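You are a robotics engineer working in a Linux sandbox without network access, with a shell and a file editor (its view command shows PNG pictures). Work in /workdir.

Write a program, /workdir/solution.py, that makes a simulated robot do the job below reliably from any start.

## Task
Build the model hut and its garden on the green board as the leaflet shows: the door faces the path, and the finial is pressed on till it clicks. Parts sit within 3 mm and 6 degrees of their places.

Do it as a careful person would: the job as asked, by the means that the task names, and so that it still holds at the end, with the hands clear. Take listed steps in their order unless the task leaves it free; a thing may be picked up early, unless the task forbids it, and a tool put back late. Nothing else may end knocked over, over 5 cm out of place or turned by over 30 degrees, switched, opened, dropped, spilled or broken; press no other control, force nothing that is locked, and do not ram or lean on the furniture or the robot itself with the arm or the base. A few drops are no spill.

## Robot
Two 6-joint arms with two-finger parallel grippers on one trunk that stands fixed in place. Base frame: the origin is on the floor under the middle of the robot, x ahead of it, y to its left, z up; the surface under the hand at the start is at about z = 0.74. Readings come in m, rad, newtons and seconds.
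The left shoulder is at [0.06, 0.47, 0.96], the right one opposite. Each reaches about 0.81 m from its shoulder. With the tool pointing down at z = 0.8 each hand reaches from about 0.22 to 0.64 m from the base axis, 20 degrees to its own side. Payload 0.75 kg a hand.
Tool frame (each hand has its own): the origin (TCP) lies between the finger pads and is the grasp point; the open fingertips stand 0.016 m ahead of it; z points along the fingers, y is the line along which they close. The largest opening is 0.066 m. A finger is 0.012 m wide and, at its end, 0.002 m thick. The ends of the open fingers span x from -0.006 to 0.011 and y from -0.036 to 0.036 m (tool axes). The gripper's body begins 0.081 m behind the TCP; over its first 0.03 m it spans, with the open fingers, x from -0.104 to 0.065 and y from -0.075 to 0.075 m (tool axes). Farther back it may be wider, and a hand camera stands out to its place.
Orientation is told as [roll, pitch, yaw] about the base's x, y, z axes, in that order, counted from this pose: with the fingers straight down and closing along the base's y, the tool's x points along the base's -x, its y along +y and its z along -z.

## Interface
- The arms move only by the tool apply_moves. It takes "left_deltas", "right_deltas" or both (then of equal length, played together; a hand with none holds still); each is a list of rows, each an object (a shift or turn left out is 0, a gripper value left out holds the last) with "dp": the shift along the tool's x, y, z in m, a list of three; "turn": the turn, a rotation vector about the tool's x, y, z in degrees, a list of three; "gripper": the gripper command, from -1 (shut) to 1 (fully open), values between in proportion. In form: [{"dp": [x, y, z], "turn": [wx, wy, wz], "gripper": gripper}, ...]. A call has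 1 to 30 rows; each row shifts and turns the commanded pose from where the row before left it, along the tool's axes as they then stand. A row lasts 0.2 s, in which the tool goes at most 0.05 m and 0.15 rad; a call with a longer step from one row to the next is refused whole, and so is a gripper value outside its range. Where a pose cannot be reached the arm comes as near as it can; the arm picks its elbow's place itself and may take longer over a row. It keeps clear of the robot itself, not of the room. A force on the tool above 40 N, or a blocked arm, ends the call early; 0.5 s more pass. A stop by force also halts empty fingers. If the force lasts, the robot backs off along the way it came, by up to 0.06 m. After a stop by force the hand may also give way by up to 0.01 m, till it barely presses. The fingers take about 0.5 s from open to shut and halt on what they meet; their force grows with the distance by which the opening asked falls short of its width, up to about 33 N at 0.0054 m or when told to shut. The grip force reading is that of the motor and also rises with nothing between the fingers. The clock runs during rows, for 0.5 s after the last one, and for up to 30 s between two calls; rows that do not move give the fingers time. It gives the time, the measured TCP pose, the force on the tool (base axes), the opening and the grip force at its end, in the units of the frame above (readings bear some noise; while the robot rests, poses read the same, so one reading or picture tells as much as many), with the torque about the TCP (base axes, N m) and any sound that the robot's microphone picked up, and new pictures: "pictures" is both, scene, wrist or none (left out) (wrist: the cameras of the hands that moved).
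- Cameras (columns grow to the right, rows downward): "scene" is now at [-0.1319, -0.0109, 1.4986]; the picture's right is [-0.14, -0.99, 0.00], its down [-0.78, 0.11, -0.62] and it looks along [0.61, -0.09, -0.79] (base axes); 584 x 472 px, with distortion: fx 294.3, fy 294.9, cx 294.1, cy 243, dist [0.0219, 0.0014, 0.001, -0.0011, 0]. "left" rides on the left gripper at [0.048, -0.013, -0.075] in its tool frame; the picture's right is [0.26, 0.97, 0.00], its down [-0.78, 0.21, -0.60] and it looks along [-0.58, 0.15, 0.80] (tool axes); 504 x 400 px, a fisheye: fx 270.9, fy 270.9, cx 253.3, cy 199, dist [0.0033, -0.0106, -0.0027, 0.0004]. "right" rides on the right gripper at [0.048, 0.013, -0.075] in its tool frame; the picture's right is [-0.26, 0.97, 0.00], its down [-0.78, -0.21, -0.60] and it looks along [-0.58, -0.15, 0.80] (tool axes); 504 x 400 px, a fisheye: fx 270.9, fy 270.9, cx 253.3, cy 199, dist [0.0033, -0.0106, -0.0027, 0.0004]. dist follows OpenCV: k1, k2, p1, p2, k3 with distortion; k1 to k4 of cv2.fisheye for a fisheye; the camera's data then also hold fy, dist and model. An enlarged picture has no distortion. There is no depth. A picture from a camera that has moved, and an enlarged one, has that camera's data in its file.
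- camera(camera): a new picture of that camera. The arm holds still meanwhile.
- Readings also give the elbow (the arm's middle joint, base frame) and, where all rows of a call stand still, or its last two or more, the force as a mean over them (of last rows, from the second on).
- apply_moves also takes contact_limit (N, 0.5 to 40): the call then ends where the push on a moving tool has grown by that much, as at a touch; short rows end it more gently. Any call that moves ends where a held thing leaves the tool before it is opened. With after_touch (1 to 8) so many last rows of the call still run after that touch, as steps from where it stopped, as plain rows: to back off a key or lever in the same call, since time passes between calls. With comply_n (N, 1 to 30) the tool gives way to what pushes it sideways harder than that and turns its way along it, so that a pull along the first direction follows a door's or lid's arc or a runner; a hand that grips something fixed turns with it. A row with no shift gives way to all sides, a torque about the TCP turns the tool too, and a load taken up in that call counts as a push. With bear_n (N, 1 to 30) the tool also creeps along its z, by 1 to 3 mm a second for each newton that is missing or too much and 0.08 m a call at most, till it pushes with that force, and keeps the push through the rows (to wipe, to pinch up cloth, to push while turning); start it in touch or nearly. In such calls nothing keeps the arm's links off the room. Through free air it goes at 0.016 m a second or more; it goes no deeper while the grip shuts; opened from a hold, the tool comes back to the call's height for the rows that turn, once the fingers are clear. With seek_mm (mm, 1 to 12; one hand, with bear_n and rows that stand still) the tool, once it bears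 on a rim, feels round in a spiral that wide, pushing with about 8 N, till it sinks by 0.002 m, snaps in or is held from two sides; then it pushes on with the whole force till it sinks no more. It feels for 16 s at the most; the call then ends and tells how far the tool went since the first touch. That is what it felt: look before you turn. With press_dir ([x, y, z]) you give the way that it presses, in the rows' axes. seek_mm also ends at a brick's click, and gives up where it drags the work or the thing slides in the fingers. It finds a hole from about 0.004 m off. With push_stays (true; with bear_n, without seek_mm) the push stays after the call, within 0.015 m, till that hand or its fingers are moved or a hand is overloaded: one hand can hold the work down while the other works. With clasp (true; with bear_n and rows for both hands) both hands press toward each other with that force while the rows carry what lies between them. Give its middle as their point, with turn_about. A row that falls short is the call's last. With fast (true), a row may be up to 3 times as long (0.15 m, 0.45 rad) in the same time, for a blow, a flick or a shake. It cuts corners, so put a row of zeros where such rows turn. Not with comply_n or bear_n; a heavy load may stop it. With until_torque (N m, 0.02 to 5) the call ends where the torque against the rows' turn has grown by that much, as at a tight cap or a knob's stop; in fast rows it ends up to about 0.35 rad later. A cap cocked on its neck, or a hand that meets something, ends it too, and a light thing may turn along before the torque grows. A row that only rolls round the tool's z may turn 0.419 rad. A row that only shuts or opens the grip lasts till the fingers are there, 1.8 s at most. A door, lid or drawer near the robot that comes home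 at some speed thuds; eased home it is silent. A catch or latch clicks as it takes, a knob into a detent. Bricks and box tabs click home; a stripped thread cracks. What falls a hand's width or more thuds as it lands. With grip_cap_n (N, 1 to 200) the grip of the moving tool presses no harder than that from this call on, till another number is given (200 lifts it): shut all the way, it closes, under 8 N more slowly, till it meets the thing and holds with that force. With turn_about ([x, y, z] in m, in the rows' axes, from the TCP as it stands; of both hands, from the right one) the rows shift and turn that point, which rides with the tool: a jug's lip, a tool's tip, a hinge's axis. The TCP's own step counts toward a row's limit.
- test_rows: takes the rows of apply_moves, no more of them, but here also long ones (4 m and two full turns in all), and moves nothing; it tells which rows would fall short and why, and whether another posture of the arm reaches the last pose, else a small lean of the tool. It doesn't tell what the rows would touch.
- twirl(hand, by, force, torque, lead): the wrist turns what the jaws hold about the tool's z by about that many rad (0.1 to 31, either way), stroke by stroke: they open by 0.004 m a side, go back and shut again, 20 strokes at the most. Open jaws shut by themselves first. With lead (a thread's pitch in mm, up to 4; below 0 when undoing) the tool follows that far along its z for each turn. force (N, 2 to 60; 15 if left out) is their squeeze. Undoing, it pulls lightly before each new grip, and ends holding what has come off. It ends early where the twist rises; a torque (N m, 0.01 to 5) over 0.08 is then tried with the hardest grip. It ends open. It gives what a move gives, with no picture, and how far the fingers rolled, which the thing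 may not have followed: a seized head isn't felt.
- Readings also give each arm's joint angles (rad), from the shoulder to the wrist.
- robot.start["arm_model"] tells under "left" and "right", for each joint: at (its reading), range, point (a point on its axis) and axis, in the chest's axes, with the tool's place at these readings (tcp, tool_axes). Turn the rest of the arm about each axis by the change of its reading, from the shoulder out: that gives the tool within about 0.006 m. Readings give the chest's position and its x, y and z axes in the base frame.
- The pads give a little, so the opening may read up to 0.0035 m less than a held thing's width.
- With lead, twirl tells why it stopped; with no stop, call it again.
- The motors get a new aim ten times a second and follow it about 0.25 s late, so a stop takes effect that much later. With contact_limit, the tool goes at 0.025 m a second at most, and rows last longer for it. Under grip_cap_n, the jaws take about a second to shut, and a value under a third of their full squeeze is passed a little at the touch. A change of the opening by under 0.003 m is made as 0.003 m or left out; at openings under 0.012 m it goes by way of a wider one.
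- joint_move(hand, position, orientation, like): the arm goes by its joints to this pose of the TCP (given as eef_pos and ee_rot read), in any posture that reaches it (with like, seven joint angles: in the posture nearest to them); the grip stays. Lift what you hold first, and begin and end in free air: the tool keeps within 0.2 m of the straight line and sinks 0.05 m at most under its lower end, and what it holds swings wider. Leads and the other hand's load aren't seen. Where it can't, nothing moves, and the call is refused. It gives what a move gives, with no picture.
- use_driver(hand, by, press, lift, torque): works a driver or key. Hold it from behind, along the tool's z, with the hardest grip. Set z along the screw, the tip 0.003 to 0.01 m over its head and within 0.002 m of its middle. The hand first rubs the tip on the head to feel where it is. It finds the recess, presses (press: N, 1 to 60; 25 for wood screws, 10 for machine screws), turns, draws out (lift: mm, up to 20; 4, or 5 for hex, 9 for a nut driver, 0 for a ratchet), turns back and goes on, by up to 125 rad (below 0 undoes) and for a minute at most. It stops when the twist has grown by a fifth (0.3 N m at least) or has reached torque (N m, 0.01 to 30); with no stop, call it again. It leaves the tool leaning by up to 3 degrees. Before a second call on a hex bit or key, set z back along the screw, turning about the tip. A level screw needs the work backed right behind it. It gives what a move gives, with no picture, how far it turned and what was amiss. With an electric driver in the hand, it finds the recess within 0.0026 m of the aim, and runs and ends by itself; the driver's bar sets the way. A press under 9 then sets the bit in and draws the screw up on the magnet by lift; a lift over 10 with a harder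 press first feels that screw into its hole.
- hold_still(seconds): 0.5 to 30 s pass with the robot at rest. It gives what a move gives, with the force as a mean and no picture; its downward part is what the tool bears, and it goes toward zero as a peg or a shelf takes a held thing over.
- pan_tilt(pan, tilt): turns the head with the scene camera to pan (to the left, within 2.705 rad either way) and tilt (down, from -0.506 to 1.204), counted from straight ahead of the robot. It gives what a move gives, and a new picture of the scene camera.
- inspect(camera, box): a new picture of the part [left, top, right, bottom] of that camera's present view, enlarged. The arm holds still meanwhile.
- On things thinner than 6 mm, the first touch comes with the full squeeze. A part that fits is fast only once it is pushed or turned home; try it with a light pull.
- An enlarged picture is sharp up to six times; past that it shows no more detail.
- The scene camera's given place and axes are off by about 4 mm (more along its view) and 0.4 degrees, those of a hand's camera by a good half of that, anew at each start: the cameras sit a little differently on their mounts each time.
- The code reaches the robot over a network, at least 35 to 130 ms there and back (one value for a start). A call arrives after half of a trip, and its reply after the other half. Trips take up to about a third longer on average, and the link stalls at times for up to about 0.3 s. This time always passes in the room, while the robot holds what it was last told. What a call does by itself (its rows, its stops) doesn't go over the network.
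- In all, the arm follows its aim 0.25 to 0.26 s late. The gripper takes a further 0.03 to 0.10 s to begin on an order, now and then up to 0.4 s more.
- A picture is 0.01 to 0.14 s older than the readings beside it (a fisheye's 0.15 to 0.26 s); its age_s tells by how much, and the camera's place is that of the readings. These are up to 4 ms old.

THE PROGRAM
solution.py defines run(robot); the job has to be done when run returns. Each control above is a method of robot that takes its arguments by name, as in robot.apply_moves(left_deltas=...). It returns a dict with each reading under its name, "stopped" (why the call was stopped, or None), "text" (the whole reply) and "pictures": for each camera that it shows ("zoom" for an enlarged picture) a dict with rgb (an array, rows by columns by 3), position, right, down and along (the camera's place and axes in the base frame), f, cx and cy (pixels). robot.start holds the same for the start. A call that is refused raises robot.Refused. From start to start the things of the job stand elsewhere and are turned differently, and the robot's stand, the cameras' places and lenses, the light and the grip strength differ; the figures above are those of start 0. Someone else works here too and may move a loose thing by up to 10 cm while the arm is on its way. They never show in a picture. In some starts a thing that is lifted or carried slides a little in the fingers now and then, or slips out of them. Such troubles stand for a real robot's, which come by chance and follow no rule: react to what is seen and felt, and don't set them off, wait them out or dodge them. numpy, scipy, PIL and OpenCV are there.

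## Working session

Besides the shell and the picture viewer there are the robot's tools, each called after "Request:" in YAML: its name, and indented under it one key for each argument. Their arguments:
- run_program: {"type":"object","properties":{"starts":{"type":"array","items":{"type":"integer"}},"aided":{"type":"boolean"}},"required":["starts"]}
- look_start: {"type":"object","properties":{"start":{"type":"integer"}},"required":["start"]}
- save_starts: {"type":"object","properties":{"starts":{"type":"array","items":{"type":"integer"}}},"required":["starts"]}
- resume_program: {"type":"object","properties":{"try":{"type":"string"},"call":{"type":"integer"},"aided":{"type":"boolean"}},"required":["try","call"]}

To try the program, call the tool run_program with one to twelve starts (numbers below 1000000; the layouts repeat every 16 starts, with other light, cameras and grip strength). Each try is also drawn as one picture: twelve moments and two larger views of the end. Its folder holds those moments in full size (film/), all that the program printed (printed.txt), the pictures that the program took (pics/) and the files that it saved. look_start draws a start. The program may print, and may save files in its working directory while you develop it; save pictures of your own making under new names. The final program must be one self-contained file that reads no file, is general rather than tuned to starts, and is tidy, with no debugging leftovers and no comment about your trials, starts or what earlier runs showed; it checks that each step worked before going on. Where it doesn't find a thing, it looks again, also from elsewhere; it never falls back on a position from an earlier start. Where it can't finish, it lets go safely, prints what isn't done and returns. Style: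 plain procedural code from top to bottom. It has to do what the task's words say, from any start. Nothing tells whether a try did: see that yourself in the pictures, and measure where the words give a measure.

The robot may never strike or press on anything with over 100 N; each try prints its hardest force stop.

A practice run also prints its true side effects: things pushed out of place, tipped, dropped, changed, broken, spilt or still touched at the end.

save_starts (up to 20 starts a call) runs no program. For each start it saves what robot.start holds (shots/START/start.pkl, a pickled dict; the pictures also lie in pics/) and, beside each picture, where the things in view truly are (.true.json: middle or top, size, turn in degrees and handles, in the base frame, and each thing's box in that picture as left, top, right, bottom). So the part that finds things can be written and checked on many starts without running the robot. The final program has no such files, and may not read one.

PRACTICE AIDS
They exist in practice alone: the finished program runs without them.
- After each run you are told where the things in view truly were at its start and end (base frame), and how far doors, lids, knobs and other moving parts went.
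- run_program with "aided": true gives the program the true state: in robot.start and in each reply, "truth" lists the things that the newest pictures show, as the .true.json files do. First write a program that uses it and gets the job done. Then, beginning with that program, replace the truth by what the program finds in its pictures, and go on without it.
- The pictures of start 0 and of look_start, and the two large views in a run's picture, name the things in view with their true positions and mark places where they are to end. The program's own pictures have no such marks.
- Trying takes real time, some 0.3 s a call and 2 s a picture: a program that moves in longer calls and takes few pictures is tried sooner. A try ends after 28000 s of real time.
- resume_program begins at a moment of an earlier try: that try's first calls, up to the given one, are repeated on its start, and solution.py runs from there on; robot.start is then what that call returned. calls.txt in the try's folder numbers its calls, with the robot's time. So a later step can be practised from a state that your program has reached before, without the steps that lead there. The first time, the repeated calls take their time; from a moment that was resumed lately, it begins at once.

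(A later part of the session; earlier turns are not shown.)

Request:
run_program:
  starts: [91,92,93,94,111,1096,1097,1098,1099,1100,1101,1102]

```text
start 91: the program ran to its end; ended at 1583 s after 1159 calls; force stops 0; side effects: none; picture: runs/030_start91/film.png
truly, at the start (base frame, m): green garden board middle [0.412, 0.04, 0.75], turned 161.0 degrees; grooved corner post middle [0.52, 0.445, 0.784], turned -90.0 degrees; grooved corner post middle [0.52, 0.385, 0.784], turned -90.0 degrees; grooved corner post middle [0.52, 0.325, 0.784], turned -90.0 degrees; grooved corner post middle [0.52, 0.265, 0.784], turned -90.0 degrees; plain wall panel middle [0.455, 0.3, 0.779], turned -90.0 degrees; window wall panel middle [0.39, 0.41, 0.779], turned -90.0 degrees; window wall panel middle [0.455, 0.41, 0.779], turned -90.0 degrees; door wall panel middle [0.39, 0.3, 0.779], turned -90.0 degrees; large roof tier middle [0.49, -0.212, 0.765], turned -86.0 degrees; medium roof tier middle [0.325, -0.22, 0.761], turned -86.0 degrees; small roof tier middle [0.303, -0.358, 0.763], turned -86.0 degrees; tree trunk middle [0.546, -0.349, 0.791], turned -86.0 degrees; wide tree crown middle [0.413, -0.36, 0.756], turned -86.0 degrees; small tree crown middle [0.489, -0.353, 0.758], turned -86.0 degrees; rain barrel middle [0.27, 0.41, 0.765], turned -90.0 degrees
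truly, at the end (base frame, m): green garden board middle [0.412, 0.04, 0.75], turned 161.0 degrees; grooved corner post middle [0.46, -0.048, 0.79], turned -19.0 degrees; grooved corner post middle [0.412, 0.048, 0.79], turned 72.0 degrees; grooved corner post middle [0.388, -0.024, 0.79], turned -19.0 degrees; plain wall panel middle [0.425, -0.036, 0.795], turned -18.0 degrees; window wall panel middle [0.4, 0.011, 0.795], turned -109.0 degrees; large roof tier middle [0.436, 0.001, 0.843], turned -150.0 degrees; medium roof tier middle [0.436, 0.001, 0.867], turned 132.0 degrees; small roof tier middle [0.436, 0.0, 0.889], turned -156.0 degrees; tree trunk middle [0.311, 0.019, 0.797], turned 162.0 degrees; wide tree crown middle [0.311, 0.019, 0.817], turned 117.0 degrees; small tree crown middle [0.31, 0.019, 0.843], turned -94.0 degrees; rain barrel middle [0.357, 0.081, 0.771], turned -50.0 degrees; picket fence middle [0.524, 0.086, 0.771], turned -18.0 degrees; picket fence middle [0.415, 0.123, 0.771], turned -19.0 degrees; picket fence middle [0.35, 0.145, 0.771], turned 161.0 degrees
The hut and its garden are built.

start 92: the program ran to its end; ended at 1597 s after 1160 calls; force stops 0; side effects: none; picture: runs/030_start92/film.png
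truly, at the start (base frame, m): green garden board middle [0.511, 0.103, 0.75], turned -83.0 degrees; grooved corner post middle [0.57, 0.495, 0.784], turned -90.0 degrees; grooved corner post middle [0.57, 0.435, 0.784], turned -90.0 degrees; grooved corner post middle [0.57, 0.375, 0.784], turned -90.0 degrees; grooved corner post middle [0.57, 0.315, 0.784], turned -90.0 degrees; plain wall panel middle [0.505, 0.35, 0.779], turned -90.0 degrees; window wall panel middle [0.44, 0.46, 0.779], turned -90.0 degrees; window wall panel middle [0.505, 0.46, 0.779], turned -90.0 degrees; door wall panel middle [0.44, 0.35, 0.779], turned -90.0 degrees; large roof tier middle [0.528, -0.147, 0.765], turned -89.0 degrees; medium roof tier middle [0.363, -0.145, 0.761], turned -89.0 degrees; small roof tier middle [0.332, -0.282, 0.763], turned -89.0 degrees; tree trunk middle [0.576, -0.286, 0.791], turned -89.0 degrees; wide tree crown middle [0.443, -0.289, 0.756], turned -89.0 degrees; small tree crown middle [0.519, -0.287, 0.758], turned -89.0 degrees; rain barrel middle [0.32, 0.46, 0.765], turned -90.0 degrees
truly, at the end (base frame, m): green garden board middle [0.511, 0.103, 0.75], turned -83.0 degrees; grooved corner post middle [0.493, 0.175, 0.79], turned -172.0 degrees; grooved corner post middle [0.503, 0.099, 0.79], turned -83.0 degrees; window wall panel middle [0.54, 0.104, 0.795], turned 7.0 degrees; door wall panel middle [0.499, 0.137, 0.795], turned -82.0 degrees; large roof tier middle [0.536, 0.141, 0.843], turned 107.0 degrees; medium roof tier middle [0.536, 0.142, 0.867], turned -129.0 degrees; small roof tier middle [0.535, 0.142, 0.889], turned 90.0 degrees; tree trunk middle [0.574, 0.021, 0.797], turned -140.0 degrees; wide tree crown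 middle [0.574, 0.02, 0.817], turned -128.0 degrees; small tree crown middle [0.574, 0.02, 0.843], turned -128.0 degrees; rain barrel middle [0.498, 0.035, 0.771], turned 53.0 degrees; picket fence middle [0.42, 0.184, 0.771], turned -83.0 degrees; picket fence middle [0.435, 0.069, 0.771], turned 97.0 degrees; picket fence middle [0.443, 0.002, 0.771], turned -82.0 degrees; roof finial middle [0.535, 0.142, 0.909], turned -142.0 degrees
The hut and its garden are built.

start 93: the program ran to its end; ended at 1839 s after 1312 calls; force stops 0; side effects: none; picture: runs/030_start93/film.png
truly, at the start (base frame, m): green garden board middle [0.397, -0.088, 0.75], turned -91.0 degrees; grooved corner post middle [0.52, 0.295, 0.784], turned -90.0 degrees; grooved corner post middle [0.52, 0.235, 0.784], turned -90.0 degrees; grooved corner post middle [0.52, 0.175, 0.784], turned -90.0 degrees; grooved corner post middle [0.52, 0.115, 0.784], turned -90.0 degrees; plain wall panel middle [0.455, 0.15, 0.779], turned -90.0 degrees; window wall panel middle [0.39, 0.26, 0.779], turned -90.0 degrees; window wall panel middle [0.455, 0.26, 0.779], turned -90.0 degrees; door wall panel middle [0.39, 0.15, 0.779], turned -90.0 degrees; large roof tier middle [0.489, -0.349, 0.765], turned -94.0 degrees; medium roof tier middle [0.325, -0.333, 0.761], turned -94.0 degrees; small roof tier middle [0.284, -0.467, 0.763], turned -94.0 degrees; tree trunk middle [0.525, -0.491, 0.791], turned -94.0 degrees; wide tree crown middle [0.393, -0.484, 0.756], turned -94.0 degrees; small tree crown middle [0.469, -0.488, 0.758], turned -94.0 degrees; rain barrel middle [0.27, 0.26, 0.765], turned -90.0 degrees
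truly, at the end (base frame, m): green garden board middle [0.397, -0.088, 0.75], turned -91.0 degrees; grooved corner post middle [0.391, -0.015, 0.79], turned 89.0 degrees; grooved corner post middle [0.466, -0.017, 0.79], turned -91.0 degrees; grooved corner post middle [0.389, -0.091, 0.79], turned -91.0 degrees; grooved corner post middle [0.465, -0.093, 0.79], turned -1.0 degrees; window wall panel middle [0.427, -0.092, 0.795], turned -2.0 degrees; door wall panel middle [0.39, -0.054, 0.795], turned -92.0 degrees; large roof tier middle [0.427, -0.053, 0.843], turned -107.0 degrees; medium roof tier middle [0.427, -0.054, 0.867], turned -91.0 degrees; small roof tier middle [0.427, -0.054, 0.889], turned 119.0 degrees; tree trunk middle [0.447, -0.179, 0.797], turned -92.0 degrees; wide tree crown middle [0.447, -0.18, 0.817], turned -91.0 degrees; small tree crown middle [0.447, -0.18, 0.843], turned 104.0 degrees; rain barrel middle [0.374, -0.154, 0.771], turned 118.0 degrees; picket fence middle [0.319, 0.005, 0.771], turned 89.0 degrees; picket fence middle [0.317, -0.111, 0.771], turned 89.0 degrees
The hut and its garden are built.

start 94: the program ran to its end; ended at 1579 s after 1140 calls; force stops 0; side effects: none; picture: runs/030_start94/film.png
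truly, at the start (base frame, m): green garden board middle [0.377, 0.062, 0.75], turned -84.0 degrees; grooved corner post middle [0.52, 0.445, 0.784], turned -90.0 degrees; grooved corner post middle [0.52, 0.385, 0.784], turned -90.0 degrees; grooved corner post middle [0.52, 0.325, 0.784], turned -90.0 degrees; grooved corner post middle [0.52, 0.265, 0.784], turned -90.0 degrees; plain wall panel middle [0.455, 0.3, 0.779], turned -90.0 degrees; window wall panel middle [0.39, 0.41, 0.779], turned -90.0 degrees; window wall panel middle [0.455, 0.41, 0.779], turned -90.0 degrees; door wall panel middle [0.39, 0.3, 0.779], turned -90.0 degrees; large roof tier middle [0.479, -0.206, 0.765], turned -79.0 degrees; medium roof tier middle [0.316, -0.233, 0.761], turned -79.0 degrees; small roof tier middle [0.31, -0.373, 0.763], turned -79.0 degrees; tree trunk middle [0.55, -0.335, 0.791], turned -79.0 degrees; wide tree crown middle [0.42, -0.362, 0.756], turned -79.0 degrees; small tree crown middle [0.494, -0.346, 0.758], turned -79.0 degrees; rain barrel middle [0.27, 0.41, 0.765], turned -90.0 degrees
truly, at the end (base frame, m): green garden board middle [0.377, 0.062, 0.75], turned -84.0 degrees; grooved corner post middle [0.361, 0.133, 0.79], turned -174.0 degrees; grooved corner post middle [0.37, 0.057, 0.79], turned -84.0 degrees; grooved corner post middle [0.446, 0.066, 0.79], turned 96.0 degrees; window wall panel middle [0.407, 0.062, 0.795], turned 6.0 degrees; door wall panel middle [0.365, 0.095, 0.795], turned -84.0 degrees; large roof tier middle [0.403, 0.101, 0.843], turned -157.0 degrees; medium roof tier middle [0.403, 0.101, 0.867], turned 172.0 degrees; small roof tier middle [0.403, 0.1, 0.889], turned -127.0 degrees; tree trunk middle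 [0.439, -0.022, 0.797], turned -73.0 degrees; wide tree crown middle [0.44, -0.022, 0.817], turned -173.0 degrees; small tree crown middle [0.44, -0.022, 0.843], turned 111.0 degrees; rain barrel middle [0.363, -0.007, 0.771], turned 66.0 degrees; picket fence middle [0.288, 0.144, 0.771], turned 96.0 degrees; picket fence middle [0.301, 0.028, 0.771], turned 96.0 degrees; picket fence middle [0.308, -0.039, 0.771], turned 96.0 degrees
The hut and its garden are built.

start 111: the program ran to its end; ended at 2294 s after 1447 calls; force stops 0; side effects: none; picture: runs/030_start111/film.png
truly, at the start (base frame, m): green garden board middle [0.521, 0.099, 0.75], turned 11.0 degrees; grooved corner post middle [0.62, 0.495, 0.784], turned -90.0 degrees; grooved corner post middle [0.62, 0.435, 0.784], turned -90.0 degrees; grooved corner post middle [0.62, 0.375, 0.784], turned -90.0 degrees; grooved corner post middle [0.62, 0.315, 0.784], turned -90.0 degrees; plain wall panel middle [0.555, 0.35, 0.779], turned -90.0 degrees; window wall panel middle [0.49, 0.46, 0.779], turned -90.0 degrees; window wall panel middle [0.555, 0.46, 0.779], turned -90.0 degrees; door wall panel middle [0.49, 0.35, 0.779], turned -90.0 degrees; large roof tier middle [0.595, -0.156, 0.765], turned -93.0 degrees; medium roof tier middle [0.431, -0.141, 0.761], turned -93.0 degrees; small roof tier middle [0.39, -0.275, 0.763], turned -93.0 degrees; wide tree crown middle [0.499, -0.291, 0.756], turned -93.0 degrees; small tree crown middle [0.575, -0.295, 0.758], turned -93.0 degrees; rain barrel middle [0.37, 0.46, 0.765], turned -90.0 degrees; picket fence middle [0.425, 0.488, 0.765], turned -90.0 degrees
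truly, at the end (base frame, m): green garden board middle [0.498, 0.095, 0.75], turned -11.0 degrees; grooved corner post middle [0.425, 0.101, 0.79], turned 80.0 degrees; grooved corner post middle [0.439, 0.176, 0.79], turned 79.0 degrees; grooved corner post middle [0.5, 0.087, 0.79], turned 78.0 degrees; window wall panel middle [0.432, 0.138, 0.795], turned -101.0 degrees; door wall panel middle [0.461, 0.094, 0.795], turned -11.0 degrees; large roof tier middle [0.468, 0.132, 0.843], turned -118.0 degrees; medium roof tier middle [0.468, 0.132, 0.867], turned -178.0 degrees; small roof tier middle [0.468, 0.131, 0.889], turned -178.0 degrees; tree trunk middle [0.596, 0.13, 0.797], turned 95.0 degrees; wide tree crown middle [0.596, 0.129, 0.817], turned -55.0 degrees; small tree crown middle [0.596, 0.13, 0.843], turned -101.0 degrees; rain barrel middle [0.558, 0.062, 0.771], turned 155.0 degrees; picket fence middle [0.392, 0.034, 0.771], turned 169.0 degrees; picket fence middle [0.507, 0.012, 0.771], turned 169.0 degrees; picket fence middle [0.573, -0.001, 0.771], turned -11.0 degrees
The hut and its garden are built.

start 1096: the program ran to its end; ended at 2101 s after 1403 calls; force stops 0; side effects: none; picture: runs/030_start1096/film.png
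truly, at the start (base frame, m): green garden board middle [0.446, 0.058, 0.75], turned -2.0 degrees; grooved corner post middle [0.573, 0.445, 0.784], turned -91.0 degrees; grooved corner post middle [0.573, 0.385, 0.784], turned -91.0 degrees; grooved corner post middle [0.572, 0.325, 0.784], turned -91.0 degrees; grooved corner post middle [0.571, 0.265, 0.784], turned -91.0 degrees; plain wall panel middle [0.506, 0.301, 0.779], turned -91.0 degrees; window wall panel middle [0.443, 0.412, 0.779], turned -91.0 degrees; window wall panel middle [0.508, 0.411, 0.779], turned -91.0 degrees; door wall panel middle [0.441, 0.302, 0.779], turned -91.0 degrees; large roof tier middle [0.555, -0.201, 0.765], turned -101.0 degrees; medium roof tier middle [0.394, -0.163, 0.761], turned -101.0 degrees; small roof tier middle [0.335, -0.29, 0.763], turned -101.0 degrees; tree trunk middle [0.571, -0.347, 0.791], turned -101.0 degrees; wide tree crown middle [0.441, -0.321, 0.756], turned -101.0 degrees; small tree crown middle [0.516, -0.336, 0.758], turned -101.0 degrees; rain barrel middle [0.323, 0.414, 0.765], turned -91.0 degrees
truly, at the end (base frame, m): green garden board middle [0.417, 0.063, 0.75], turned 1.0 degrees; grooved corner post middle [0.344, 0.053, 0.79], turned -178.0 degrees; grooved corner post middle [0.342, 0.129, 0.79], turned -178.0 degrees; grooved corner post middle [0.42, 0.055, 0.79], turned -88.0 degrees; window wall panel middle [0.343, 0.091, 0.795], turned -88.0 degrees; door wall panel middle [0.382, 0.054, 0.795], turned 2.0 degrees; large roof tier middle [0.381, 0.094, 0.843], turned -134.0 degrees; medium roof tier middle [0.381, 0.094, 0.867], turned 167.0 degrees; small roof tier middle [0.382, 0.093, 0.889], turned -163.0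 degrees; tree trunk middle [0.506, 0.118, 0.797], turned -164.0 degrees; wide tree crown middle [0.506, 0.118, 0.817], turned 31.0 degrees; small tree crown middle [0.506, 0.118, 0.843], turned 76.0 degrees; rain barrel middle [0.483, 0.044, 0.771], turned 61.0 degrees; picket fence middle [0.327, -0.019, 0.771], turned 1.0 degrees; picket fence middle [0.443, -0.016, 0.771], turned -179.0 degrees; picket fence middle [0.511, -0.014, 0.771], turned 1.0 degrees
The hut and its garden are built.

start 1097: the program ran to its end; ended at 1937 s after 1359 calls; force stops 0; side effects: none; picture: runs/030_start1097/film.png
truly, at the start (base frame, m): green garden board middle [0.423, -0.109, 0.75], turned -15.0 degrees; grooved corner post middle [0.52, 0.295, 0.784], turned -90.0 degrees; grooved corner post middle [0.52, 0.235, 0.784], turned -90.0 degrees; grooved corner post middle [0.52, 0.175, 0.784], turned -90.0 degrees; grooved corner post middle [0.52, 0.115, 0.784], turned -90.0 degrees; plain wall panel middle [0.455, 0.15, 0.779], turned -90.0 degrees; window wall panel middle [0.39, 0.26, 0.779], turned -90.0 degrees; window wall panel middle [0.455, 0.26, 0.779], turned -90.0 degrees; door wall panel middle [0.39, 0.15, 0.779], turned -90.0 degrees; large roof tier middle [0.479, -0.352, 0.765], turned -80.0 degrees; medium roof tier middle [0.316, -0.377, 0.761], turned -80.0 degrees; small roof tier middle [0.308, -0.516, 0.763], turned -80.0 degrees; tree trunk middle [0.548, -0.482, 0.791], turned -80.0 degrees; wide tree crown middle [0.418, -0.507, 0.756], turned -80.0 degrees; small tree crown middle [0.492, -0.492, 0.758], turned -80.0 degrees; rain barrel middle [0.27, 0.26, 0.765], turned -90.0 degrees
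truly, at the end (base frame, m): green garden board middle [0.423, -0.109, 0.75], turned -15.0 degrees; grooved corner post middle [0.351, -0.098, 0.79], turned -15.0 degrees; grooved corner post middle [0.371, -0.024, 0.79], turned -15.0 degrees; grooved corner post middle [0.425, -0.117, 0.79], turned -105.0 degrees; window wall panel middle [0.361, -0.062, 0.795], turned -105.0 degrees; door wall panel middle [0.387, -0.107, 0.795], turned -14.0 degrees; large roof tier middle [0.398, -0.07, 0.843], turned -90.0 degrees; medium roof tier middle [0.398, -0.07, 0.867], turned -74.0 degrees; small roof tier middle [0.398, -0.071, 0.889], turned 135.0 degrees; tree trunk middle [0.524, -0.082, 0.797], turned -90.0 degrees; wide tree crown middle [0.524, -0.082, 0.817], turned -91.0 degrees; small tree crown middle [0.523, -0.082, 0.843], turned 0.0 degrees; rain barrel middle [0.481, -0.147, 0.771], turned -163.0 degrees; picket fence middle [0.314, -0.163, 0.771], turned 165.0 degrees; picket fence middle [0.427, -0.193, 0.771], turned 165.0 degrees; picket fence middle [0.492, -0.21, 0.771], turned -15.0 degrees
The hut and its garden are built.

start 1098: the program ran to its end; ended at 2384 s after 1494 calls; force stops 0; side effects: none; picture: runs/030_start1098/film.png
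truly, at the start (base frame, m): green garden board middle [0.484, 0.0, 0.75], turned 26.0 degrees; grooved corner post middle [0.57, 0.395, 0.784], turned -90.0 degrees; grooved corner post middle [0.57, 0.335, 0.784], turned -90.0 degrees; grooved corner post middle [0.57, 0.275, 0.784], turned -90.0 degrees; grooved corner post middle [0.57, 0.215, 0.784], turned -90.0 degrees; plain wall panel middle [0.505, 0.25, 0.779], turned -90.0 degrees; window wall panel middle [0.44, 0.36, 0.779], turned -90.0 degrees; window wall panel middle [0.505, 0.36, 0.779], turned -90.0 degrees; door wall panel middle [0.44, 0.25, 0.779], turned -90.0 degrees; large roof tier middle [0.533, -0.247, 0.765], turned -87.0 degrees; medium roof tier middle [0.368, -0.25, 0.761], turned -87.0 degrees; small roof tier middle [0.341, -0.387, 0.763], turned -87.0 degrees; tree trunk middle [0.584, -0.385, 0.791], turned -87.0 degrees; wide tree crown middle [0.452, -0.392, 0.756], turned -87.0 degrees; small tree crown middle [0.527, -0.388, 0.758], turned -87.0 degrees; rain barrel middle [0.32, 0.36, 0.765], turned -90.0 degrees
truly, at the end (base frame, m): green garden board middle [0.42, -0.016, 0.75], turned 21.0 degrees; grooved corner post middle [0.355, -0.05, 0.79], turned -159.0 degrees; grooved corner post middle [0.327, 0.022, 0.79], turned -69.0 degrees; grooved corner post middle [0.426, -0.023, 0.79], turned -69.0 degrees; grooved corner post middle [0.398, 0.049, 0.79], turned -70.0 degrees; window wall panel middle [0.341, -0.015, 0.795], turned -69.0 degrees; door wall panel middle [0.39, -0.036, 0.795], turned 21.0 degrees; large roof tier middle [0.377, 0.0, 0.843], turned -114.0 degrees; medium roof tier middle [0.376, 0.0, 0.867], turned -114.0 degrees; small roof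 tier middle [0.376, 0.0, 0.889], turned 5.0 degrees; tree trunk middle [0.486, 0.064, 0.797], turned 169.0 degrees; wide tree crown middle [0.486, 0.064, 0.817], turned 126.0 degrees; small tree crown middle [0.486, 0.064, 0.843], turned 127.0 degrees; rain barrel middle [0.489, -0.013, 0.771], turned 21.0 degrees; picket fence middle [0.362, -0.123, 0.771], turned 21.0 degrees; picket fence middle [0.471, -0.082, 0.771], turned 21.0 degrees
The hut and its garden are built.

start 1099: the program ran to its end; ended at 1549 s after 1107 calls; force stops 0; side effects: none; picture: runs/030_start1099/film.png
truly, at the start (base frame, m): green garden board middle [0.412, 0.04, 0.75], turned 161.0 degrees; grooved corner post middle [0.52, 0.445, 0.784], turned -90.0 degrees; grooved corner post middle [0.52, 0.385, 0.784], turned -90.0 degrees; grooved corner post middle [0.52, 0.325, 0.784], turned -90.0 degrees; grooved corner post middle [0.52, 0.265, 0.784], turned -90.0 degrees; plain wall panel middle [0.455, 0.3, 0.779], turned -90.0 degrees; window wall panel middle [0.39, 0.41, 0.779], turned -90.0 degrees; window wall panel middle [0.455, 0.41, 0.779], turned -90.0 degrees; door wall panel middle [0.39, 0.3, 0.779], turned -90.0 degrees; large roof tier middle [0.49, -0.212, 0.765], turned -86.0 degrees; medium roof tier middle [0.325, -0.22, 0.761], turned -86.0 degrees; small roof tier middle [0.303, -0.358, 0.763], turned -86.0 degrees; tree trunk middle [0.546, -0.349, 0.791], turned -86.0 degrees; wide tree crown middle [0.413, -0.36, 0.756], turned -86.0 degrees; small tree crown middle [0.489, -0.353, 0.758], turned -86.0 degrees; rain barrel middle [0.27, 0.41, 0.765], turned -90.0 degrees
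truly, at the end (base frame, m): green garden board middle [0.412, 0.04, 0.75], turned 161.0 degrees; grooved corner post middle [0.46, -0.048, 0.79], turned -19.0 degrees; grooved corner post middle [0.412, 0.048, 0.79], turned -109.0 degrees; grooved corner post middle [0.388, -0.023, 0.79], turned -19.0 degrees; plain wall panel middle [0.424, -0.035, 0.795], turned -19.0 degrees; window wall panel middle [0.4, 0.013, 0.795], turned -109.0 degrees; door wall panel middle [0.448, 0.036, 0.795], turned 162.0 degrees; large roof tier middle [0.436, 0.001, 0.843], turned -169.0 degrees; medium roof tier middle [0.436, 0.001, 0.867], turned 131.0 degrees; small roof tier middle [0.436, 0.001, 0.889], turned -157.0 degrees; tree trunk middle [0.311, 0.019, 0.797], turned 164.0 degrees; wide tree crown middle [0.311, 0.019, 0.817], turned 116.0 degrees; small tree crown middle [0.31, 0.019, 0.843], turned -81.0 degrees; rain barrel middle [0.357, 0.081, 0.771], turned -34.0 degrees; picket fence middle [0.525, 0.086, 0.771], turned -18.0 degrees; picket fence middle [0.414, 0.123, 0.771], turned -19.0 degrees
The hut and its garden are built.

start 1100: the program ran to its end; ended at 1685 s after 1247 calls; force stops 0; side effects: none; picture: runs/030_start1100/film.png
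truly, at the start (base frame, m): green garden board middle [0.511, 0.103, 0.75], turned -83.0 degrees; grooved corner post middle [0.57, 0.495, 0.784], turned -90.0 degrees; grooved corner post middle [0.57, 0.435, 0.784], turned -90.0 degrees; grooved corner post middle [0.57, 0.375, 0.784], turned -90.0 degrees; grooved corner post middle [0.57, 0.315, 0.784], turned -90.0 degrees; plain wall panel middle [0.505, 0.35, 0.779], turned -90.0 degrees; window wall panel middle [0.44, 0.46, 0.779], turned -90.0 degrees; window wall panel middle [0.505, 0.46, 0.779], turned -90.0 degrees; door wall panel middle [0.44, 0.35, 0.779], turned -90.0 degrees; large roof tier middle [0.528, -0.147, 0.765], turned -89.0 degrees; medium roof tier middle [0.363, -0.145, 0.761], turned -89.0 degrees; small roof tier middle [0.332, -0.282, 0.763], turned -89.0 degrees; wide tree crown middle [0.443, -0.289, 0.756], turned -89.0 degrees; small tree crown middle [0.519, -0.287, 0.758], turned -89.0 degrees; rain barrel middle [0.32, 0.46, 0.765], turned -90.0 degrees; picket fence middle [0.375, 0.488, 0.765], turned -90.0 degrees
truly, at the end (base frame, m): green garden board middle [0.511, 0.103, 0.75], turned -83.0 degrees; grooved corner post middle [0.493, 0.174, 0.79], turned -173.0 degrees; grooved corner post middle [0.503, 0.099, 0.79], turned -83.0 degrees; window wall panel middle [0.54, 0.104, 0.795], turned 8.0 degrees; door wall panel middle [0.499, 0.136, 0.795], turned -83.0 degrees; large roof tier middle [0.536, 0.142, 0.843], turned 113.0 degrees; medium roof tier middle [0.536, 0.141, 0.867], turned -128.0 degrees; small roof tier middle [0.535, 0.141, 0.889], turned 98.0 degrees; tree trunk middle [0.574, 0.02, 0.797], turned -140.0 degrees; wide tree crown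 middle [0.574, 0.02, 0.817], turned -128.0 degrees; small tree crown middle [0.574, 0.02, 0.843], turned -128.0 degrees; rain barrel middle [0.497, 0.035, 0.771], turned 52.0 degrees; picket fence middle [0.42, 0.184, 0.771], turned -83.0 degrees; picket fence middle [0.435, 0.068, 0.771], turned 97.0 degrees; picket fence middle [0.443, 0.002, 0.771], turned -83.0 degrees; roof finial middle [0.535, 0.141, 0.909], turned -96.0 degrees
The hut and its garden are built.

start 1101: the program ran to its end; ended at 1918 s after 1291 calls; force stops 0; side effects: none; picture: runs/030_start1101/film.png
truly, at the start (base frame, m): green garden board middle [0.397, -0.088, 0.75], turned -91.0 degrees; grooved corner post middle [0.52, 0.295, 0.784], turned -90.0 degrees; grooved corner post middle [0.52, 0.235, 0.784], turned -90.0 degrees; grooved corner post middle [0.52, 0.175, 0.784], turned -90.0 degrees; grooved corner post middle [0.52, 0.115, 0.784], turned -90.0 degrees; plain wall panel middle [0.455, 0.15, 0.779], turned -90.0 degrees; window wall panel middle [0.39, 0.26, 0.779], turned -90.0 degrees; window wall panel middle [0.455, 0.26, 0.779], turned -90.0 degrees; door wall panel middle [0.39, 0.15, 0.779], turned -90.0 degrees; large roof tier middle [0.489, -0.349, 0.765], turned -94.0 degrees; medium roof tier middle [0.325, -0.333, 0.761], turned -94.0 degrees; small roof tier middle [0.283, -0.467, 0.763], turned -94.0 degrees; tree trunk middle [0.525, -0.492, 0.791], turned -94.0 degrees; wide tree crown middle [0.393, -0.484, 0.756], turned -94.0 degrees; small tree crown middle [0.468, -0.488, 0.758], turned -94.0 degrees; rain barrel middle [0.27, 0.26, 0.765], turned -90.0 degrees
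truly, at the end (base frame, m): green garden board middle [0.397, -0.088, 0.75], turned -91.0 degrees; grooved corner post middle [0.391, -0.016, 0.79], turned 89.0 degrees; grooved corner post middle [0.467, -0.017, 0.79], turned -91.0 degrees; grooved corner post middle [0.389, -0.092, 0.79], turned -91.0 degrees; grooved corner post middle [0.465, -0.093, 0.79], turned -1.0 degrees; window wall panel middle [0.428, -0.093, 0.795], turned -2.0 degrees; door wall panel middle [0.39, -0.055, 0.795], turned -91.0 degrees; large roof tier middle [0.428, -0.054, 0.843], turned -108.0 degrees; medium roof tier middle [0.428, -0.054, 0.867], turned -92.0 degrees; small roof tier middle [0.428, -0.055, 0.889], turned 119.0 degrees; tree trunk middle [0.447, -0.18, 0.797], turned -92.0 degrees; wide tree crown middle [0.448, -0.179, 0.817], turned -91.0 degrees; small tree crown middle [0.447, -0.179, 0.843], turned 104.0 degrees; rain barrel middle [0.374, -0.154, 0.771], turned 119.0 degrees; picket fence middle [0.319, 0.006, 0.771], turned 89.0 degrees; picket fence middle [0.317, -0.112, 0.771], turned 89.0 degrees
The hut and its garden are built.

start 1102: the program ran to its end; ended at 1596 s after 1158 calls; force stops 0; side effects: none; picture: runs/030_start1102/film.png
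truly, at the start (base frame, m): green garden board middle [0.377, 0.062, 0.75], turned -84.0 degrees; grooved corner post middle [0.52, 0.445, 0.784], turned -90.0 degrees; grooved corner post middle [0.52, 0.385, 0.784], turned -90.0 degrees; grooved corner post middle [0.52, 0.325, 0.784], turned -90.0 degrees; grooved corner post middle [0.52, 0.265, 0.784], turned -90.0 degrees; plain wall panel middle [0.455, 0.3, 0.779], turned -90.0 degrees; window wall panel middle [0.39, 0.41, 0.779], turned -90.0 degrees; window wall panel middle [0.455, 0.41, 0.779], turned -90.0 degrees; door wall panel middle [0.39, 0.3, 0.779], turned -90.0 degrees; large roof tier middle [0.479, -0.206, 0.765], turned -79.0 degrees; medium roof tier middle [0.316, -0.233, 0.761], turned -79.0 degrees; small roof tier middle [0.31, -0.373, 0.763], turned -79.0 degrees; tree trunk middle [0.55, -0.335, 0.791], turned -79.0 degrees; wide tree crown middle [0.42, -0.362, 0.756], turned -79.0 degrees; small tree crown middle [0.494, -0.346, 0.758], turned -79.0 degrees; rain barrel middle [0.27, 0.41, 0.765], turned -90.0 degrees
truly, at the end (base frame, m): green garden board middle [0.377, 0.062, 0.75], turned -84.0 degrees; grooved corner post middle [0.361, 0.133, 0.79], turned -173.0 degrees; grooved corner post middle [0.369, 0.058, 0.79], turned -84.0 degrees; grooved corner post middle [0.445, 0.066, 0.79], turned 96.0 degrees; window wall panel middle [0.407, 0.062, 0.795], turned 6.0 degrees; door wall panel middle [0.365, 0.095, 0.795], turned -83.0 degrees; large roof tier middle [0.403, 0.1, 0.843], turned -158.0 degrees; medium roof tier middle [0.403, 0.1, 0.867], turned 171.0 degrees; small roof tier middle [0.403, 0.1, 0.889], turned -146.0 degrees; tree trunk middle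 [0.439, -0.022, 0.797], turned -69.0 degrees; wide tree crown middle [0.439, -0.021, 0.817], turned -173.0 degrees; small tree crown middle [0.44, -0.022, 0.843], turned 111.0 degrees; rain barrel middle [0.363, -0.007, 0.771], turned 82.0 degrees; picket fence middle [0.287, 0.144, 0.771], turned 97.0 degrees; picket fence middle [0.301, 0.028, 0.771], turned 96.0 degrees; picket fence middle [0.308, -0.039, 0.771], turned 96.0 degrees
The hut and its garden are built.
```

```bash
cd /workdir; python3 dev/s.py 030 | cut -c1-330; python3 dev/a11.py 030 | cut -c1-250
```

```text
    goal left[408.7 59.1 739.8][0.0 -0.0 -1.7]
    slide  [413.2 66.0 740.0][0.0 0.0 0.4][4.0 0.5 -0.1]
1096 bo0 po po po po do wi wi pl la me sm fiP trv tr wiv wi smv sm fe fev fe2 fev fe bav ba | t2101 la[1.9 0.9 0.1] OK
1097 po po pov po po do wiv wi wi pl la me sm fiP tr wi sm fev fe fev fe fe bav ba | t1937  OK
1098 bo0 po po po po dov do wi wi pl la me sm fiP trv tr wiv wi smv sm fev fe fev fe fev fe bav ba | t2384  OK
    25 c59 L board/0: F28 GRASPFAIL w66.0
1099 po po po po do wi wi pl la me sm fiP tr wi sm fe fe fe ba | t1549  OK
1100 po po po po do wi wi pl lav la me smv sm fiP tr2 wi sm fe fe fe ba | t1685  OK
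1101 po po po pov po do wiv wi wi pl la0 la me sm fiP tr wi sm fe fev fe fe bav ba | t1918  OK
    109 c603 R large roof/-12: GRASPFAIL w43.7 <115 seek True large roof[467.9 -369.5 743.5][-0.1 0.1 -91.3]> {!FAIL}
1102 po po po po do wi wi pl la me sm0 sm0 sm fiP tr wi sm fe fe fe ba | t1596  OK
    109 c605 R small roof/-30: {stopped in row 4 (right hand): the held thing left the tool; the comma} False [476.3 10.8 1.0] <115 seek True small roof[316.9 -371.5 744.0][0.0 0.0 -78.8]> {!FAIL}
    115 c632 R small roof/-30: GRASPFAIL w30.0 <121 seek True small roof[336.5 -336.3 744.7][0.2 0.2 -82.2]> {!FAIL}
    goal left[458.7 103.9 739.9][-0.0 0.0 -12.3]
    slide  [460.3 108.4 740.0][0.0 0.0 -11.8][1.2 1.6 -1.7]
    goal left[458.7 130.8 740.0][0.0 0.0 1.9]
    slide  [455.4 126.5 740.0][0.0 0.0 1.5][-4.6 1.6 -0.2]
    goal left[453.1 105.0 740.0][0.0 0.0 -12.4]
    slide  [458.1 108.1 740.0][0.0 0.0 -10.9][-6.4 6.3 1.9]
    goal left[508.7 104.8 739.9][-0.1 0.1 -9.6]
    slide  [502.9 101.4 740.0][0.0 0.0 -10.2][-7.8 0.8 2.0]
111 bo0 bo0 bo0 po po po po do wi wi pl la me sm fiP trv tr wiv wi smv sm fe fev fe fe bav ba | t2294  OK
91 po po po po do wi wi pl la0 la me sm fiP tr2 wi sm fe fe fe ba | t1583  OK
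    98 c518 R large roof/-12: GRASPFAIL w44.1 <104 seek True large roof[468.1 -225.8 744.5][-0.0 -0.1 -88.9]> {!FAIL}
92 po po po po do wi wi pl lav0 la me smv sm fiP tr wi sm fe fe fe ba | t1597  OK
    95 c499 R large roof/-12: via {stopped in row 11 (right hand): the held thing left the tool; the comm} False [2.4 47.5 0.5] F103 <106 seek True large roof[340.6 -20.1 740.0][-0.0 -0.0 0.0]> {!FAIL}
93 po po po pov po do wiv wi wi pl la me sm fiP tr wi sm fe2 fev fe fe bav ba | t1839  OK
94 po po po po do wi wi pl la me sm fiP tr wi sm fe fe fe ba fi0 | t1579 la[1.7 0.7 0.1] OK
030_start1096 doS:7mm,4° wiS:1mm,5° wiS:2mm,5° wiS:2mm,5° wiS:2mm,6°
030_start1097 wiL:6mm,2° fiT:1mm,3° fiT:1mm,3° fiS:2mm,4°
030_start1098 smS:1mm,3°
030_start1099 poS:4mm,0° doT:11mm,8° doS:10mm,8° doS:10mm,8° doS:4mm,4° doS:2mm,3° plS:4mm,0° plS:4mm,1°
030_start1100 laS:2mm,3° laS:3mm,3° trS:3mm,4°
030_start1101 
030_start1102 OUT(small roof,T,c625) wiT:3mm,3°
030_start111 doS:3mm,2° wiT:1mm,4° smT:1mm,6°
030_start91 poS:4mm,1° plT:4mm,0° wiT:3mm,1° feT:3mm,1°
030_start92 wiS:4mm,2° OUT(large roof,T,c523)
030_start93 wiT:3mm,4°
030_start94 wiS:4mm,2° wiT:6mm,1°
```

```bash
cd /workdir && ls && wc -l src/*.py dev/hooks.py && cat dev/mk.sh && ls runs | tail -15
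```

```text
__pycache__
dev
pics
runs
shots
solution.py
src
src_old
start0
   209 src/a_geom.py
   119 src/b_kit.py
   216 src/c_arm.py
   400 src/d_see.py
   130 src/e_find.py
   205 src/f_move.py
   174 src/g_plan.py
   352 src/h_handle.py
   112 src/i_recover.py
   146 src/j_board.py
    86 src/z_run.py
   105 dev/hooks.py
  2254 total
#!/bin/bash
# mk.sh [experiment file]: sources + hooks + experiment
cd /workdir; cat src/[a-z]_*.py dev/hooks.py $1 > solution.py; python3 -m py_compile solution.py
029_start88
029_start89
029_start90
030_start1096
030_start1097
030_start1098
030_start1099
030_start1100
030_start1101
030_start1102
030_start111
030_start91
030_start92
030_start93
030_start94
```

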